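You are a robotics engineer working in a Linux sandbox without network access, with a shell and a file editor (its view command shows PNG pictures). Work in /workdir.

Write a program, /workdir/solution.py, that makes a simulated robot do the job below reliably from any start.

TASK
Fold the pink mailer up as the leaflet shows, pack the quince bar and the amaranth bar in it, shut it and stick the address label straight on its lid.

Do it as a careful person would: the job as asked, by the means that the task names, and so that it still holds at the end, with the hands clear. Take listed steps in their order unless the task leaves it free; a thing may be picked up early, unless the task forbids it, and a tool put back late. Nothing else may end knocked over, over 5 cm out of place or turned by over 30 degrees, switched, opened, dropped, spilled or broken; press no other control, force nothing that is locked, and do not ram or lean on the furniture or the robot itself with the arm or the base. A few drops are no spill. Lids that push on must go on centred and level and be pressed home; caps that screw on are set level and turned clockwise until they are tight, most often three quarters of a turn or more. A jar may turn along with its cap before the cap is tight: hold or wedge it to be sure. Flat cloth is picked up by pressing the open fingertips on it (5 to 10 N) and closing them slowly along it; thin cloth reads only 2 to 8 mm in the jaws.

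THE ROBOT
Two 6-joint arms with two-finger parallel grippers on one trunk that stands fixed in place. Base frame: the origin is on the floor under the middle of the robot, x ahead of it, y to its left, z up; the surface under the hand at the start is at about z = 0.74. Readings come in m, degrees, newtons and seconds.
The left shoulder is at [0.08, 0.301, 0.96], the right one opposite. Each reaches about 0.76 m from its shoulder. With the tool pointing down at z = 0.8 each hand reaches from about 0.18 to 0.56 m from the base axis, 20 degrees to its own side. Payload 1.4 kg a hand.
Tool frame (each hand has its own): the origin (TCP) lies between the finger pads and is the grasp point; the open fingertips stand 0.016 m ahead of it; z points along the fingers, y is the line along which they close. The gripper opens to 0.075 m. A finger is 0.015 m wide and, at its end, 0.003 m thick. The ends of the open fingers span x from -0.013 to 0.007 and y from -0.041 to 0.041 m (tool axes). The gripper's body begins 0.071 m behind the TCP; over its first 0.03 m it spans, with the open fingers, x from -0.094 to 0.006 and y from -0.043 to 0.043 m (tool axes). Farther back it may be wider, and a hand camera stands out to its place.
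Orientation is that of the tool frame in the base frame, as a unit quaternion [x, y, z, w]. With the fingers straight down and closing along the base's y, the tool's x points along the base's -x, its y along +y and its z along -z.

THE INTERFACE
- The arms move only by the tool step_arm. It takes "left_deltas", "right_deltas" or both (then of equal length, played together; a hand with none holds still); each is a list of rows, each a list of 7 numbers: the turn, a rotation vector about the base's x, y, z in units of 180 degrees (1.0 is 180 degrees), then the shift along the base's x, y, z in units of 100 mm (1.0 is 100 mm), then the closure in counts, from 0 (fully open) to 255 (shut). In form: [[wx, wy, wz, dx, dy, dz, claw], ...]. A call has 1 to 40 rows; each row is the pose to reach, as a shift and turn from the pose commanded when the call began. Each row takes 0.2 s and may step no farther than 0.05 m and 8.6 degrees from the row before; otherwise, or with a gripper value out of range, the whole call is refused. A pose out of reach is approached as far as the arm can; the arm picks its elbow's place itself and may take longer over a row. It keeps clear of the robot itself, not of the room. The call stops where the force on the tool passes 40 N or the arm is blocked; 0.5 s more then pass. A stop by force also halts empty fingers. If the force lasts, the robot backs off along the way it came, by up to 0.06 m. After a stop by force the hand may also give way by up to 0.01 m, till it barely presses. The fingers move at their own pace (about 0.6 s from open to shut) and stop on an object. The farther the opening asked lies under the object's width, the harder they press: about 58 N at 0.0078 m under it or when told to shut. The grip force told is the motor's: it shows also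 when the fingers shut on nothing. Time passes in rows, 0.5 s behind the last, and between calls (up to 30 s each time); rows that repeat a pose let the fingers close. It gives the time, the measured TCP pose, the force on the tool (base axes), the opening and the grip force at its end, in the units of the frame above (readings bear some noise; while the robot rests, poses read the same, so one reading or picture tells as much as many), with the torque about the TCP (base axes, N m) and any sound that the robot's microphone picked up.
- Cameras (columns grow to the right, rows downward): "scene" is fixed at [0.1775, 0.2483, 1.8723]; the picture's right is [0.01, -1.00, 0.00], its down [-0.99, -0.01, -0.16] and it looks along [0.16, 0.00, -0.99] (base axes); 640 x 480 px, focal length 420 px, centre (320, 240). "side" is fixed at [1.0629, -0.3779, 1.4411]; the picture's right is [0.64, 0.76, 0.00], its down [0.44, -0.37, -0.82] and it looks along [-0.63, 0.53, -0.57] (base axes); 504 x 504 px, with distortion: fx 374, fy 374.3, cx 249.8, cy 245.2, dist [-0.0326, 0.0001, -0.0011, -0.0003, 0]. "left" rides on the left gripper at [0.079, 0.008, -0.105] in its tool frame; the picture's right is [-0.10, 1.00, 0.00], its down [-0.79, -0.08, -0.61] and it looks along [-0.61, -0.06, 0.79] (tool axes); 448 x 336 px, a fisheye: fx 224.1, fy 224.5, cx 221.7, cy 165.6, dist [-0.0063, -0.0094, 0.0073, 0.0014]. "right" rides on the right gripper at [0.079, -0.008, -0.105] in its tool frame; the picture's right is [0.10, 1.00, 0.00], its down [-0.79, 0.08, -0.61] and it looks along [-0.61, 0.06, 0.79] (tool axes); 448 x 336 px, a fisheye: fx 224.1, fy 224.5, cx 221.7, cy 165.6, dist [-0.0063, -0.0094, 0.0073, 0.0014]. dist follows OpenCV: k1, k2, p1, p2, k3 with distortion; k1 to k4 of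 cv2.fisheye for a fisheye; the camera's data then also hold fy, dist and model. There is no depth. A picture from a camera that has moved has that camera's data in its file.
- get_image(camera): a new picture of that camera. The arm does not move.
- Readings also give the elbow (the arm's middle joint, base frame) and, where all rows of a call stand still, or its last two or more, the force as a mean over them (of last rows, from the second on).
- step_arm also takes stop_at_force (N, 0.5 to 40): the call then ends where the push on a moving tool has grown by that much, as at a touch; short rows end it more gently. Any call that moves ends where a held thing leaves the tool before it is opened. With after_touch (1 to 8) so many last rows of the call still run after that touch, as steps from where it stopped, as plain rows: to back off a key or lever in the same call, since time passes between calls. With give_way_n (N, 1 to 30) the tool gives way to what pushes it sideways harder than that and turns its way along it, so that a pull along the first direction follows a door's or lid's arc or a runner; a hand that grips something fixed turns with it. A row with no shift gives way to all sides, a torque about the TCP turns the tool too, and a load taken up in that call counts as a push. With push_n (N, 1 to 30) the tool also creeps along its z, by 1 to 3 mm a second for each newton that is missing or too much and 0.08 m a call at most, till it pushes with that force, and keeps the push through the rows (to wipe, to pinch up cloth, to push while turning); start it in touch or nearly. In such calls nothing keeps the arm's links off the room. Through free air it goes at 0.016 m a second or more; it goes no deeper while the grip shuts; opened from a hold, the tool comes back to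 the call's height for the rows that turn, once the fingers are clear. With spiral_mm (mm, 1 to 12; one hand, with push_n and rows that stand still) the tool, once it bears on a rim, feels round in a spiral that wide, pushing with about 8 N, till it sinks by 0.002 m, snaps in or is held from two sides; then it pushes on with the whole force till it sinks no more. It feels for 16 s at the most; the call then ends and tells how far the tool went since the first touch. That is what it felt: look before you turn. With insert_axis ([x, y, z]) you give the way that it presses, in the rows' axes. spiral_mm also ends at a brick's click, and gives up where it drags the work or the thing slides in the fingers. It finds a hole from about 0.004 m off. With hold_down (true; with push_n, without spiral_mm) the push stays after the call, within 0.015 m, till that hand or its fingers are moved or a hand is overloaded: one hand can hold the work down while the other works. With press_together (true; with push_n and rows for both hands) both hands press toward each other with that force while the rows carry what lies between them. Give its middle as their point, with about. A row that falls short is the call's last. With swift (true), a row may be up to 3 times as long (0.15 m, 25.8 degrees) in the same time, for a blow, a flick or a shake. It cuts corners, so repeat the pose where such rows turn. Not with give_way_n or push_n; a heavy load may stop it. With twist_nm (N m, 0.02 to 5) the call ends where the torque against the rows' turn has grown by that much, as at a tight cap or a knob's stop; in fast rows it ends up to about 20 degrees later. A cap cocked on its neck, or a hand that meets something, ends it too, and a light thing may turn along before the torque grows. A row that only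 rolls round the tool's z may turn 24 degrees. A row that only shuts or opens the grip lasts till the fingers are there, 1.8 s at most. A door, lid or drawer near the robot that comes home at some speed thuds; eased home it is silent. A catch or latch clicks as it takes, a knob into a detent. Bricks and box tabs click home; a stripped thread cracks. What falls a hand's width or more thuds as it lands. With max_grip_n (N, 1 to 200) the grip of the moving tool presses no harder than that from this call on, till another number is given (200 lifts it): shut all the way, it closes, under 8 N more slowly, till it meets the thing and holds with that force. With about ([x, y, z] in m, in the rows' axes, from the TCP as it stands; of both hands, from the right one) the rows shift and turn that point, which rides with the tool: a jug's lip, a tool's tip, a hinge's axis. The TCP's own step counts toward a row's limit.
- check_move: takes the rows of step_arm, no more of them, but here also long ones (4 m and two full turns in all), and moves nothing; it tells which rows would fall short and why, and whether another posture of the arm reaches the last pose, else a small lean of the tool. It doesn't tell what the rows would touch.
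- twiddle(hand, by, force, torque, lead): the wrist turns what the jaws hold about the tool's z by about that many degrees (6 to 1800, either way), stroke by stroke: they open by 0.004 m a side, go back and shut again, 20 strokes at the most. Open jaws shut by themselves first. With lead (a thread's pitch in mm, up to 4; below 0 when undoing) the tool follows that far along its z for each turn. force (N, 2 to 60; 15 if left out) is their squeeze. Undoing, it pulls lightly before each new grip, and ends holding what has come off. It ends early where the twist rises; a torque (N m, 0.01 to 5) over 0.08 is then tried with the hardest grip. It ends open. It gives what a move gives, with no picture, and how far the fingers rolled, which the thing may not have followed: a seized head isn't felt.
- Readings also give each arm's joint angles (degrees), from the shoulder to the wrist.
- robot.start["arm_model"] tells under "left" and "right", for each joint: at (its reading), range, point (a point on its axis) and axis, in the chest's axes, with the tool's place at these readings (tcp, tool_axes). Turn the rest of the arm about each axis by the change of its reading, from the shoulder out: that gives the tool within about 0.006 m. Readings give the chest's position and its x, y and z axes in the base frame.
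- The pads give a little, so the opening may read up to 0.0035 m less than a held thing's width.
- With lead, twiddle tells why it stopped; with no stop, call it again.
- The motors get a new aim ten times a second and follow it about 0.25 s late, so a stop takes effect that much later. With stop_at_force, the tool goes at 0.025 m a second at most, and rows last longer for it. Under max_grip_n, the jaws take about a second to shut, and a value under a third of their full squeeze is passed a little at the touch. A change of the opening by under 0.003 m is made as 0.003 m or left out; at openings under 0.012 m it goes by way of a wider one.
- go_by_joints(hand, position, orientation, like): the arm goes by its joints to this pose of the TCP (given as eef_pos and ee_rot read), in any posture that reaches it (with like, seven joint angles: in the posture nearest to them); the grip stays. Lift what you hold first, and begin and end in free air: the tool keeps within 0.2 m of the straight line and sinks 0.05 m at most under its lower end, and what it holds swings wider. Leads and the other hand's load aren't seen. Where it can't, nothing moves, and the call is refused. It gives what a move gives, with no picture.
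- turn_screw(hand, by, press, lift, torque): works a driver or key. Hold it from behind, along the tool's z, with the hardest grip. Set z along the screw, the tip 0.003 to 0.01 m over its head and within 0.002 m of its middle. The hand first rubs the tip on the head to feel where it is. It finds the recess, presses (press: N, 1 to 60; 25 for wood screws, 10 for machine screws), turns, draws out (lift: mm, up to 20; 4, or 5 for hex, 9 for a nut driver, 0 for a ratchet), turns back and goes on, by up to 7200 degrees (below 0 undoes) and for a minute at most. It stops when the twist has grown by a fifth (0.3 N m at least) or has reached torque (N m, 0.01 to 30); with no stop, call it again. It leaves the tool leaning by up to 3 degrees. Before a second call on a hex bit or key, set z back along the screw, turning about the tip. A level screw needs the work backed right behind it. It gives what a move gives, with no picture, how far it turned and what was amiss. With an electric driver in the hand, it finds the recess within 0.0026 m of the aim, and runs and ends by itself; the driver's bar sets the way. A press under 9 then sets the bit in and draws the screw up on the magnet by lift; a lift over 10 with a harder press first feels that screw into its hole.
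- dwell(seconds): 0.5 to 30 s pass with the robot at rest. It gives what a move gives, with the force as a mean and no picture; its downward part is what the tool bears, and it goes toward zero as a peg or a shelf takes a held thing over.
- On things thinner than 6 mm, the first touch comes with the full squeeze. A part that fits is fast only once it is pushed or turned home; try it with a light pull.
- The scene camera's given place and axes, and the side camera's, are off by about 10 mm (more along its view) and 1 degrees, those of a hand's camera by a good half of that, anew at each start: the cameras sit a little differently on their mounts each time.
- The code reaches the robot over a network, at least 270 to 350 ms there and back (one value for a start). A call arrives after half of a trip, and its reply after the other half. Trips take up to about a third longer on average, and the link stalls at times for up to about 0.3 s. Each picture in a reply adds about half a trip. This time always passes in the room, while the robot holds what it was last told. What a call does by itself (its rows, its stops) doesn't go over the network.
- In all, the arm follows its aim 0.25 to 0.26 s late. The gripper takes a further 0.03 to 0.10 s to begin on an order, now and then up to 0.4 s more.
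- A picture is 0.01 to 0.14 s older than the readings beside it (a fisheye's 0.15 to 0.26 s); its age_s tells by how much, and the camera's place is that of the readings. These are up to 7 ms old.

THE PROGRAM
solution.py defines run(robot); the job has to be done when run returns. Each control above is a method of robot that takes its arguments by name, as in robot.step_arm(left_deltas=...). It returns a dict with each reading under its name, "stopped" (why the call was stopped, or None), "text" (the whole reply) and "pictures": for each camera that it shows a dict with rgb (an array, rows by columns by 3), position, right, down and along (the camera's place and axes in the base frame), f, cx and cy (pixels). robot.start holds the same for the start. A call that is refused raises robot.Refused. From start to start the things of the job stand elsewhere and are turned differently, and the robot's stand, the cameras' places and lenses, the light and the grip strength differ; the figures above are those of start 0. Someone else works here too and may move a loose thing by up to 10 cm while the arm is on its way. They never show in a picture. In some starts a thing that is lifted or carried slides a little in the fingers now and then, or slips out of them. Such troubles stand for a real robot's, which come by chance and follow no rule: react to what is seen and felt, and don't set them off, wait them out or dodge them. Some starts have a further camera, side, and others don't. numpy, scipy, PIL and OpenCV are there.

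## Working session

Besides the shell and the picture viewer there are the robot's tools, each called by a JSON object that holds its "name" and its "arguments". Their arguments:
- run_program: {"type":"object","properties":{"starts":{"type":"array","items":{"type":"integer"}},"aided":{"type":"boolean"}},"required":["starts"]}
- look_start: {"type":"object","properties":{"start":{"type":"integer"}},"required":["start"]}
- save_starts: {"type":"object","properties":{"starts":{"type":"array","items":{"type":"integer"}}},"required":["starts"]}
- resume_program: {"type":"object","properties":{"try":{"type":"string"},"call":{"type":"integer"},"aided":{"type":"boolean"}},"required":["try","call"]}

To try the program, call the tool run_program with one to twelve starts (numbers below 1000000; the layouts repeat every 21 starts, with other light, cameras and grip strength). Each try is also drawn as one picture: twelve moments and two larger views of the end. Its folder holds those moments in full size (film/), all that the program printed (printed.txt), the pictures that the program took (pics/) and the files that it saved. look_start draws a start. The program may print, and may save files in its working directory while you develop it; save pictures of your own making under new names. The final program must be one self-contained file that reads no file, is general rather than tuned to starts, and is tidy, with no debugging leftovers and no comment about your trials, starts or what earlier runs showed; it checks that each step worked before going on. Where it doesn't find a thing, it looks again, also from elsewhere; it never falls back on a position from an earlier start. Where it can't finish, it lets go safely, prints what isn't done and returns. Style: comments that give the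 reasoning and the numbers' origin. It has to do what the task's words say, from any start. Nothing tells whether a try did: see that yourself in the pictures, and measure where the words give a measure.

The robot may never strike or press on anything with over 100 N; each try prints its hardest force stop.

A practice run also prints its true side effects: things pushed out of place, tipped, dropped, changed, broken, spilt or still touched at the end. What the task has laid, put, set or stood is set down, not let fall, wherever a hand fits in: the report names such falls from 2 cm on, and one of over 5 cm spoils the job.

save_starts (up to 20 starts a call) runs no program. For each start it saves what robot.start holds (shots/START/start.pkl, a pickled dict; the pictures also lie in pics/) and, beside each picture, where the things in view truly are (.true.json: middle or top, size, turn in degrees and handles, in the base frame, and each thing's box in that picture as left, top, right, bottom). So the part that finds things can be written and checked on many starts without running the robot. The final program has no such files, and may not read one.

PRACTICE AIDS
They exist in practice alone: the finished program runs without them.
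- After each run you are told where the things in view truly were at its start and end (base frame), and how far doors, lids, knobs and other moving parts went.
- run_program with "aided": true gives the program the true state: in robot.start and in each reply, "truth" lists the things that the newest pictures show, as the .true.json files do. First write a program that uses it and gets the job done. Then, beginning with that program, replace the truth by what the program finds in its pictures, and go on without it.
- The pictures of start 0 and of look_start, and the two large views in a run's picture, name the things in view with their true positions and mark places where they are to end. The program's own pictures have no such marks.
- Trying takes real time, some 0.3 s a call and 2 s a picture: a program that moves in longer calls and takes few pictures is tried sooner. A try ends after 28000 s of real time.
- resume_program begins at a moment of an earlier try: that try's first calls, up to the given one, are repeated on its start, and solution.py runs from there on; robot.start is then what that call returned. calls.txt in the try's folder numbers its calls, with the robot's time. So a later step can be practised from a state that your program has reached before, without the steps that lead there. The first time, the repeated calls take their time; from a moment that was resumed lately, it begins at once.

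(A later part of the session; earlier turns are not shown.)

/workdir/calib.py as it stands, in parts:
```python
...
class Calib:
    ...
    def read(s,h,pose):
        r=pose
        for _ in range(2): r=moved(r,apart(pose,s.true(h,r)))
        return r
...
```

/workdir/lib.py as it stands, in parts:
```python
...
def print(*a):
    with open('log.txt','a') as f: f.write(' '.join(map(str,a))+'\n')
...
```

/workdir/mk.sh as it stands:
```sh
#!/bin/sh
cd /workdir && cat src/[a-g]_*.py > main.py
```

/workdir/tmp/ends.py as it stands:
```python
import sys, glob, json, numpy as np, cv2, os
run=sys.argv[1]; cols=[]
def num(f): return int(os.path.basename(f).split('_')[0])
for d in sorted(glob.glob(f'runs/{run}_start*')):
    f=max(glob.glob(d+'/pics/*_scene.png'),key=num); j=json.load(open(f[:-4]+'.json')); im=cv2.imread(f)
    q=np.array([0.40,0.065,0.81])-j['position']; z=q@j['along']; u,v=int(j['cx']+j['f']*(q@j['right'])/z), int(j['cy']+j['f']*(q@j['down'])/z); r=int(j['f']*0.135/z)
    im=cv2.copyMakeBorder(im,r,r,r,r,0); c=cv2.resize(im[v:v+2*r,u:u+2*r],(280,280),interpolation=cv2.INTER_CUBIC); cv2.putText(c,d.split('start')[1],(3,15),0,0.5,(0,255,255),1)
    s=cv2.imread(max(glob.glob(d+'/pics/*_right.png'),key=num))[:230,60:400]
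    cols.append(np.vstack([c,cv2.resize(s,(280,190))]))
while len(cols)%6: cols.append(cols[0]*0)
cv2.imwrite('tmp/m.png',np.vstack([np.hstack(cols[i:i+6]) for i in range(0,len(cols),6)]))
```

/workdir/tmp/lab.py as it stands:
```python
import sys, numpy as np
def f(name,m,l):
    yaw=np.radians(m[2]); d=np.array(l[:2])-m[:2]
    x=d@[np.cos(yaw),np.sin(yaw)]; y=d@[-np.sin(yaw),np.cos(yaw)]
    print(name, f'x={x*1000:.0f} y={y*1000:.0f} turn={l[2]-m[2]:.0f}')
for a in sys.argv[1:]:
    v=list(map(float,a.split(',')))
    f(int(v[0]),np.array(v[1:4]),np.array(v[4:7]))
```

```bash
cd /workdir; ls; cat cfg.json; diff <(cat tmp/solution_145.py) solution.py && echo same; ./mk.sh; diff tmp/solution_145.py main.py; wc -l main.py
```

```text
__pycache__
cal_2.pkl
calib.py
cam.py
cfg.json
cl.sh
dev.py
dry.py
dry2.py
exp.py
kin.py
lg.sh
lib.py
log.txt
main.py
mk.sh
model.py
mont.py
opt.py
pics
runs
shape.py
shots
sm.sh
solution.py
src
start0
steps.py
tmp
wrapper.py
{}
same
432a433,443
>     def find_on_lid(self, near, label, around, reach, turn):
>         """Places the label's polygons on what is paler than the lid, and the polygons `around` them off that."""
>         red, _, light = self.chroma()
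>         height = TABLE + LID_TOP / 1000
>         pink, *views = (self.on_plane(image, standing(*near[:2], 0, height), 30, 0.002)
>                         for image in (self.any_of('pink'), red, light))
>         lid_red, lid_light = (np.median(view[pink >= pink.mean()]) for view in views)
>         # In glare and in shade, the label's red chroma lies some 0.1 under the lid's. The black hand tells nothing.
>         pale = np.float32(np.where(self.colour['green'] | (red > lid_red - 0.065), -1, light > lid_light / 2))
>         return self.find([(pale, label), (-pale, around)], height, near, reach, turn)
> 
434d444
<         """The label on the lid, by the pink that shows round it."""
436,438c446
<         pink = self.only('pink')            # in glaring light it is as pale as cream, but still the redder
<         layers = [(np.minimum(self.only('white', 'cream'), -pink), [block((-40, 40), (-28, 28))]), (pink, around)]
<         return self.find(layers, TABLE + LID_TOP / 1000, near, 0.04, 45)
---
>         return self.find_on_lid(near, [block((-40, 40), (-28, 28))], around, 0.04, 45)
445,446d452
<         # In the hand's shade the label is not white, but still paler than all else; the black hand tells nothing.
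<         pale = self.shown - 2 * self.any_of('pink', 'green', 'floor') - self.any_of('dark')
448,449c454
<         layers = [(pale, [rising((-45, 0), (-28, 28))]), (-pale, around)]
<         return self.find(layers, TABLE + LID_TOP / 1000, near, 0.03, 25)
---
>         return self.find_on_lid(near, [rising((-45, 0), (-28, 28))], around, 0.03, 25)
929,930c934,936
<         if not picture.aslant:
<             return picture
---
>         return self.from_close_above() if picture.aslant else picture
> 
>     def from_close_above(self):
1958a1965,1966
>                 # The label has 11 mm to spare, and from afar, a wall in the shade can shift the fit by 5 mm.
>                 self.look({}, self.from_close_above())
1986 main.py
```

```bash
cd /workdir; cp main.py solution.py; python3 -c "import ast;ast.parse(open('solution.py').read())"; python3 -m pyflakes solution.py 2>&1 | head; sed -n 920,955p solution.py; sed -n 1935,1986p solution.py
```

```text
python3.13: No module named pyflakes
    def search(self, what, find, least, hands):
        """Looks for a thing with the scene camera, and then with the hands from several places."""
        found = find(self.overview())
        for turn, (radius, tilt), hand in itertools.product((0, -35, 35), ((0.33, 15), (0.25, 0)), hands):
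            if found.score > least:
                break
            found = find(self.from_hand(hand, turn, radius, tilt))
        if found.score <= least:
            raise Trouble(f'{what} is not to be found')
        return found

    def from_above(self):
        """A picture of the mailer from above: the scene camera's if that hangs overhead, else a hand's."""
        picture = self.picture('scene')
        return self.from_close_above() if picture.aslant else picture

    def from_close_above(self):
        hand, middle = LEFT if self.box['y'] > 0 else RIGHT, self.at(0, 0)
        distance = np.linalg.norm((middle - shoulder(hand))[:2])
        return self.from_hand(hand, heading(hand, middle), min(distance - 0.05, 0.36))

    def look(self, guesses=None, *pictures):
        """Fits the mailer's place anew, and the folds in `guesses`, each from the best of its angles."""
        guesses, pictures = guesses or {}, pictures or [self.from_above()]
        for picture in pictures:
            picture.mind_table(self.table)

        def misfit(state):
            return np.mean([picture.misfit(state) for picture in pictures])

        def fit(state):
            states = ({**state, 'base': 0, **dict(zip(guesses, angles))}
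                      for angles in itertools.product(*guesses.values()))
            state = min(states, key=misfit)
            # A fold that the outline hardly shows can run astray; the guess then stands.
            fitted, placed = (fit_mailer(pictures, state, free) for free in (PLACE + tuple(guesses), PLACE))
            if turned:                      # as the hand turns it back, the edge swings aside by 1 mm a degree
                axes = rotation(-askew * np.sign(axes[2, 1]) * axes[:, 1]) @ axes
                off[0] += askew
            far = far - off
        self.go(RIGHT, *map(laying, span(25, 0)), STILL, speed=0.03)
        # The left hand holds the label down while the right one draws its finger off the glue.
        self.go(LEFT, self.to(7, 32, LID_TOP + 20))
        self.press_label(24)
        self.go(RIGHT, self.shifted(RIGHT, 0.002 * Z, gap=14), STILL, self.shifted(RIGHT, self.along(0, -0.03, 0.001)),
                speed=0.03)
        self.go(RIGHT, self.to(57, -75, 130), self.to(150, -60, 150))
        for y in (0, -18, -32, 34):
            self.press_label(y)
        self.go(LEFT, RELAX, self.shifted(LEFT, 0.03 * Z), self.to(-110, 0, 170), speed=0.12)
        self.park()

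    def stick_label(self):
        for _ in range(3):
            top = self.from_above()
            self.look({}, top)
            stuck = top.find_stuck_label((*self.at(17, 0)[:2], self.box['yaw'] + 90))
            if self.held_label is not None and stuck.score > 0.5:
                askew = abs(wrap(stuck.yaw - self.box['yaw'] - 90))
                if askew > 8:
                    print(f'The label sticks {askew:.0f} degrees askew.')
                return
            if self.held_label is None or self.overview().find_label(self.label, 0.15, 45).score > 0.78:
                self.find_label()
                if self.label_grip(self.label)[1] > 0 and self.box['yaw'] < -66:
                    self.turn_box()         # with its camera on the left, the wrist cannot roll far enough
                # The label has 11 mm to spare, and from afar, a wall in the shade can shift the fit by 5 mm.
                self.look({}, self.from_close_above())
                self.peel_label(self.label)
            self.lay_label()
        raise Trouble('the label is not on the lid')


def run(robot):
    job = Job(robot)
    steps = [('find the blank', job.survey), ('set the bars aside', job.clear_table),
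             ('bring the blank within reach', job.bring_blank), ('raise the back wall', job.raise_back),
             ('raise the front wall', job.raise_front), ('fold the ears', job.fold_ears)]
    steps += [(f'fold the {hand} side wall', partial(job.fold_side, hand)) for hand in HANDS]
    steps += [(f'pack the {name}', partial(job.pack, name)) for name in BARS]
    steps += [(f'fold the {hand} wing', partial(job.fold_wing, hand)) for hand in (RIGHT, LEFT)]
    steps += [('shut the lid', job.shut_lid), ('stick the label on', job.stick_label),
              ('check that the lid has stayed shut', job.shut_lid)]
    for number, (name, step) in enumerate(steps):
        if not job.attempt(name, step):
            print('Not done: ' + '; '.join(name for name, _ in steps[number:]))
            return
    print('The mailer is folded, packed, shut and labelled.')
```

{"name": "run_program", "arguments": {"starts": [60909,666547,2107]}}

```text
start 60909: the program ran to its end; ended at 1335 s after 466 calls; force stops 1, the hardest at 40 N; side effects: none; picture: runs/146_start60909/film.png
truly, at the start (base frame, m): pink mailer middle [0.371, 0.11, 0.741], turned -71.0 degrees; quince bar middle [0.361, 0.405, 0.75], turned -94.0 degrees; pink mailer inside top [0.374, 0.111, 0.743], turned -71.0 degrees; amaranth bar middle [0.473, 0.439, 0.749], turned 123.0 degrees; address label middle [0.381, -0.34, 0.815], turned -96.0 degrees; pink mailer right front ear middle [0.326, -0.019, 0.741], turned to -0.0 degrees (shut 90.0, open 0.0); pink mailer front wall middle [0.29, 0.083, 0.741], turned to 0.0 degrees (shut 90.0, open 0.0); pink mailer left inner wall middle [0.307, 0.296, 0.741], turned to -0.0 degrees (shut 90.0, open 0.0); pink mailer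 left wall top middle [0.319, 0.261, 0.741], turned to -0.0 degrees (shut 90.0, open 0.0); pink mailer left outer wall middle [0.331, 0.226, 0.741], turned to -0.0 degrees (shut 90.0, open 0.0); pink mailer right outer wall middle [0.41, -0.006, 0.741], turned to -0.0 degrees (shut 90.0, open 0.0); pink mailer left front ear middle [0.256, 0.185, 0.741], turned to -0.0 degrees (shut 90.0, open 0.0); pink mailer right wall top middle [0.422, -0.041, 0.741], turned to -0.0 degrees (shut 90.0, open 0.0); pink mailer right inner wall middle [0.434, -0.076, 0.741], turned to -0.0 degrees (shut 90.0, open 0.0); pink mailer left back ear middle [0.416, 0.239, 0.741], turned to 0.0 degrees (shut 90.0, open 0.0); pink mailer right back ear middle [0.485, 0.035, 0.741], turned to 0.0 degrees (shut 90.0, open 0.0)
truly, at the end (base frame, m): pink mailer middle [0.397, 0.073, 0.741], turned -81.0 degrees; quince bar middle [0.397, 0.073, 0.753], turned 99.0 degrees; amaranth bar middle [0.397, 0.072, 0.772], turned 101.0 degrees; address label middle [0.4, 0.056, 0.809], turned -81.0 degrees; label feeder middle [0.424, -0.345, 0.777], turned -96.0 degrees
truly, parts that move: pink mailer right front ear turns from 90 (shut) to 0 (open) degrees: -0 at the start, -27.9 to 155.4 on the way, 89.5 at the end; pink mailer front wall turns from 90 (shut) to 0 (open) degrees: 0 at the start, -3.8 to 147.2 on the way, 89.3 at the end; pink mailer left inner wall turns from 90 (shut) to 0 (open) degrees: -0 at the start, -0.3 to 110.2 on the way, 88.3 at the end; pink mailer left wall top turns from 90 (shut) to 0 (open) degrees: -0 at the start, -7.8 to 98.7 on the way, 91.1 at the end; pink mailer left outer wall turns from 90 (shut) to 0 (open) degrees: -0 at the start, -0 to 90.5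 on the way, 89.6 at the end; pink mailer right outer wall turns from 90 (shut) to 0 (open) degrees: -0 at the start, -0 to 90.4 on the way, 89.6 at the end; pink mailer left front ear turns from 90 (shut) to 0 (open) degrees: -0 at the start, -27.9 to 160.2 on the way, 89.5 at the end; pink mailer right wall top turns from 90 (shut) to 0 (open) degrees: -0 at the start, -0.1 to 99.2 on the way, 94 at the end
Trouble while trying to pack the quince bar: the quince bar does not lie between the fingers
The mailer is folded, packed, shut and labelled.

start 666547: the program ran to its end; ended at 1520 s after 528 calls; force stops 0; side effects: none; picture: runs/146_start666547/film.png
truly, at the start (base frame, m): pink mailer middle [0.411, -0.051, 0.741], turned 112.0 degrees; quince bar middle [0.322, 0.277, 0.75], turned -74.0 degrees; pink mailer inside top [0.407, -0.052, 0.743], turned 112.0 degrees; amaranth bar middle [0.496, 0.159, 0.749], turned 127.0 degrees; address label middle [0.377, -0.407, 0.815], turned -90.0 degrees; pink mailer left back ear middle [0.373, -0.182, 0.741], turned to 0.0 degrees (shut 90.0, open 0.0); pink mailer left lid wing middle [0.293, -0.209, 0.741], turned to 0.0 degrees (shut 90.0, open 0.0); pink mailer back wall middle [0.331, -0.083, 0.741], turned to -0.0 degrees (shut 90.0, open 0.0); pink mailer left outer wall middle [0.457, -0.164, 0.741], turned to -0.0 degrees (shut 90.0, open 0.0); pink mailer lid middle [0.254, -0.115, 0.741], turned to -0.0 degrees (shut 90.0, open 0.0); pink mailer left wall top middle [0.471, -0.199, 0.741], turned to -0.0 degrees (shut 90.0, open 0.0); pink mailer left inner wall middle [0.485, -0.233, 0.741], turned to -0.0 degrees (shut 90.0, open 0.0); pink mailer right inner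 wall middle [0.337, 0.131, 0.741], turned to -0.0 degrees (shut 90.0, open 0.0); pink mailer right back ear middle [0.292, 0.017, 0.741], turned to 0.0 degrees (shut 90.0, open 0.0); pink mailer tuck flap middle [0.179, -0.145, 0.741], turned to -0.0 degrees (shut 90.0, open 0.0); pink mailer right wall top middle [0.351, 0.097, 0.741], turned to -0.0 degrees (shut 90.0, open 0.0)
truly, at the end (base frame, m): pink mailer middle [0.406, 0.072, 0.741], turned -82.0 degrees; quince bar middle [0.404, 0.067, 0.753], turned -82.0 degrees; pink mailer inside top [0.41, 0.072, 0.743], turned -82.0 degrees; amaranth bar middle [0.405, 0.07, 0.772], turned 99.0 degrees; address label middle [0.411, 0.05, 0.809], turned -81.0 degrees; label feeder middle [0.42, -0.406, 0.777], turned -90.0 degrees
truly, parts that move: pink mailer left back ear turns from 90 (shut) to 0 (open) degrees: 0 at the start, -26.5 to 158 on the way, 89.5 at the end; pink mailer left lid wing turns from 90 (shut) to 0 (open) degrees: 0 at the start, 0 to 149.9 on the way, 89.1 at the end; pink mailer back wall turns from 90 (shut) to 0 (open) degrees: -0 at the start, -0.1 to 146.1 on the way, 91.1 at the end; pink mailer left outer wall turns from 90 (shut) to 0 (open) degrees: -0 at the start, -0.1 to 90.6 on the way, 89.6 at the end; pink mailer lid turns from 90 (shut) to 0 (open) degrees: -0 at the start, -2.9 to 91.5 on the way, 91.5 at the end; pink mailer left wall top turns from 90 (shut) to 0 (open) degrees: -0 at the start, -0 to 94.6 on the way, 91.7 at the end; pink mailer left inner wall turns from 90 (shut) to 0 (open) degrees: -0 at the start, -0 to 102.6 on the way, 87.7 at the end; pink mailer right inner wall turns from 90 (shut) to 0 (open) degrees: -0 at the start, -1.1 to 111.1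 on the way, 85.5 at the end
The mailer is folded, packed, shut and labelled.

start 2107: the program ran to its end; ended at 1581 s after 537 calls; force stops 0; side effects: none; picture: runs/146_start2107/film.png
truly, at the start (base frame, m): pink mailer middle [0.411, -0.051, 0.741], turned 112.0 degrees; quince bar middle [0.322, 0.277, 0.75], turned -74.0 degrees; pink mailer inside top [0.407, -0.052, 0.743], turned 112.0 degrees; amaranth bar middle [0.496, 0.159, 0.749], turned 127.0 degrees; address label middle [0.377, -0.406, 0.815], turned -90.0 degrees; pink mailer right wall top middle [0.351, 0.097, 0.741], turned to -0.0 degrees (shut 90.0, open 0.0); pink mailer right inner wall middle [0.337, 0.131, 0.741], turned to -0.0 degrees (shut 90.0, open 0.0); pink mailer right outer wall middle [0.365, 0.063, 0.741], turned to -0.0 degrees (shut 90.0, open 0.0); pink mailer back wall middle [0.331, -0.083, 0.741], turned to -0.0 degrees (shut 90.0, open 0.0); pink mailer lid middle [0.254, -0.115, 0.741], turned to -0.0 degrees (shut 90.0, open 0.0); pink mailer left lid wing middle [0.293, -0.209, 0.741], turned to 0.0 degrees (shut 90.0, open 0.0); pink mailer left back ear middle [0.373, -0.182, 0.741], turned to 0.0 degrees (shut 90.0, open 0.0); pink mailer right back ear middle [0.292, 0.017, 0.741], turned to 0.0 degrees (shut 90.0, open 0.0); pink mailer right front ear middle [0.448, 0.081, 0.741], turned to -0.0 degrees (shut 90.0, open 0.0); pink mailer tuck flap middle [0.18, -0.145, 0.741], turned to -0.0 degrees (shut 90.0, open 0.0); pink mailer right lid wing middle [0.216, -0.02, 0.741], turned to 0.0 degrees (shut 90.0, open 0.0)
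truly, at the end (base frame, m): pink mailer middle [0.406, 0.073, 0.741], turned -77.0 degrees; quince bar middle [0.406, 0.065, 0.753], turned -76.0 degrees; pink mailer inside top [0.41, 0.074, 0.743], turned -77.0 degrees; amaranth bar middle [0.403, 0.069, 0.772], turned 104.0 degrees; address label middle [0.411, 0.051, 0.809], turned -77.0 degrees; label feeder middle [0.42, -0.406, 0.777], turned -90.0 degrees
truly, parts that move: pink mailer right wall top turns from 90 (shut) to 0 (open) degrees: -0 at the start, -0.1 to 98.2 on the way, 88.8 at the end; pink mailer right inner wall turns from 90 (shut) to 0 (open) degrees: -0 at the start, -1 to 111.8 on the way, 90.6 at the end; pink mailer right outer wall turns from 90 (shut) to 0 (open) degrees: -0 at the start, -0.1 to 90.4 on the way, 89.6 at the end; pink mailer back wall turns from 90 (shut) to 0 (open) degrees: -0 at the start, -0.1 to 146.6 on the way, 91.1 at the end; pink mailer lid turns from 90 (shut) to 0 (open) degrees: -0 at the start, -3 to 91.5 on the way, 91.5 at the end; pink mailer left lid wing turns from 90 (shut) to 0 (open) degrees: 0 at the start, 0 to 150.3 on the way, 89.2 at the end; pink mailer left back ear turns from 90 (shut) to 0 (open) degrees: 0 at the start, -27.9 to 158.7 on the way, 89.5 at the end; pink mailer right back ear turns from 90 (shut) to 0 (open) degrees: 0 at the start, -27.9 to 154.4 on the way, 89.5 at the end
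The mailer is folded, packed, shut and labelled.
```

```bash
cd /workdir; python3 tmp/lab.py 60909,0.397,0.073,-81,0.4,0.056,-81 666547,0.406,0.072,-82,0.411,0.05,-81 2107,0.406,0.073,-77,0.411,0.051,-77; python3 tmp/ends.py 146
```

```text
60909 x=17 y=0 turn=0
666547 x=22 y=2 turn=1
2107 x=23 y=-0 turn=0
```

View /workdir/tmp/m.png

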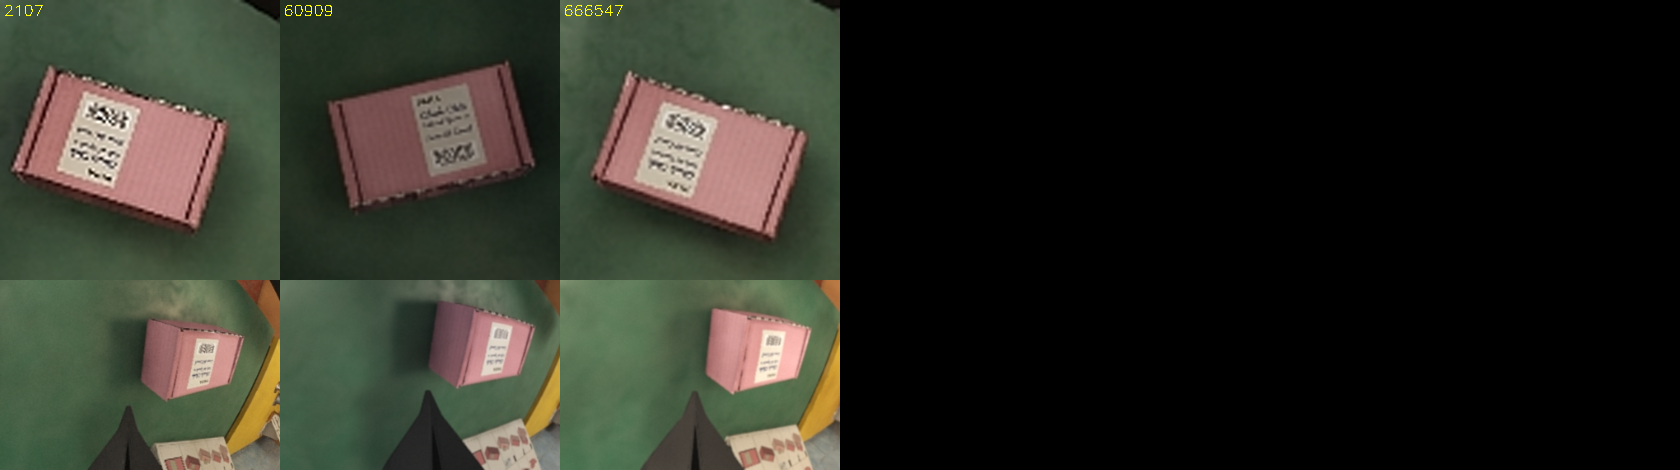

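```bash
cd /workdir; cp solution.py tmp/solution_146.py; python3 -c "
import random
random.seed(20261227)
print([21*random.randrange(1000,47000)+l for l in (2,4,6,8,10,12,15,17,19,3,13,16)])"
```

```text
[192320, 116113, 819195, 526793, 185545, 328578, 405945, 586463, 367624, 150447, 930775, 344920]
```

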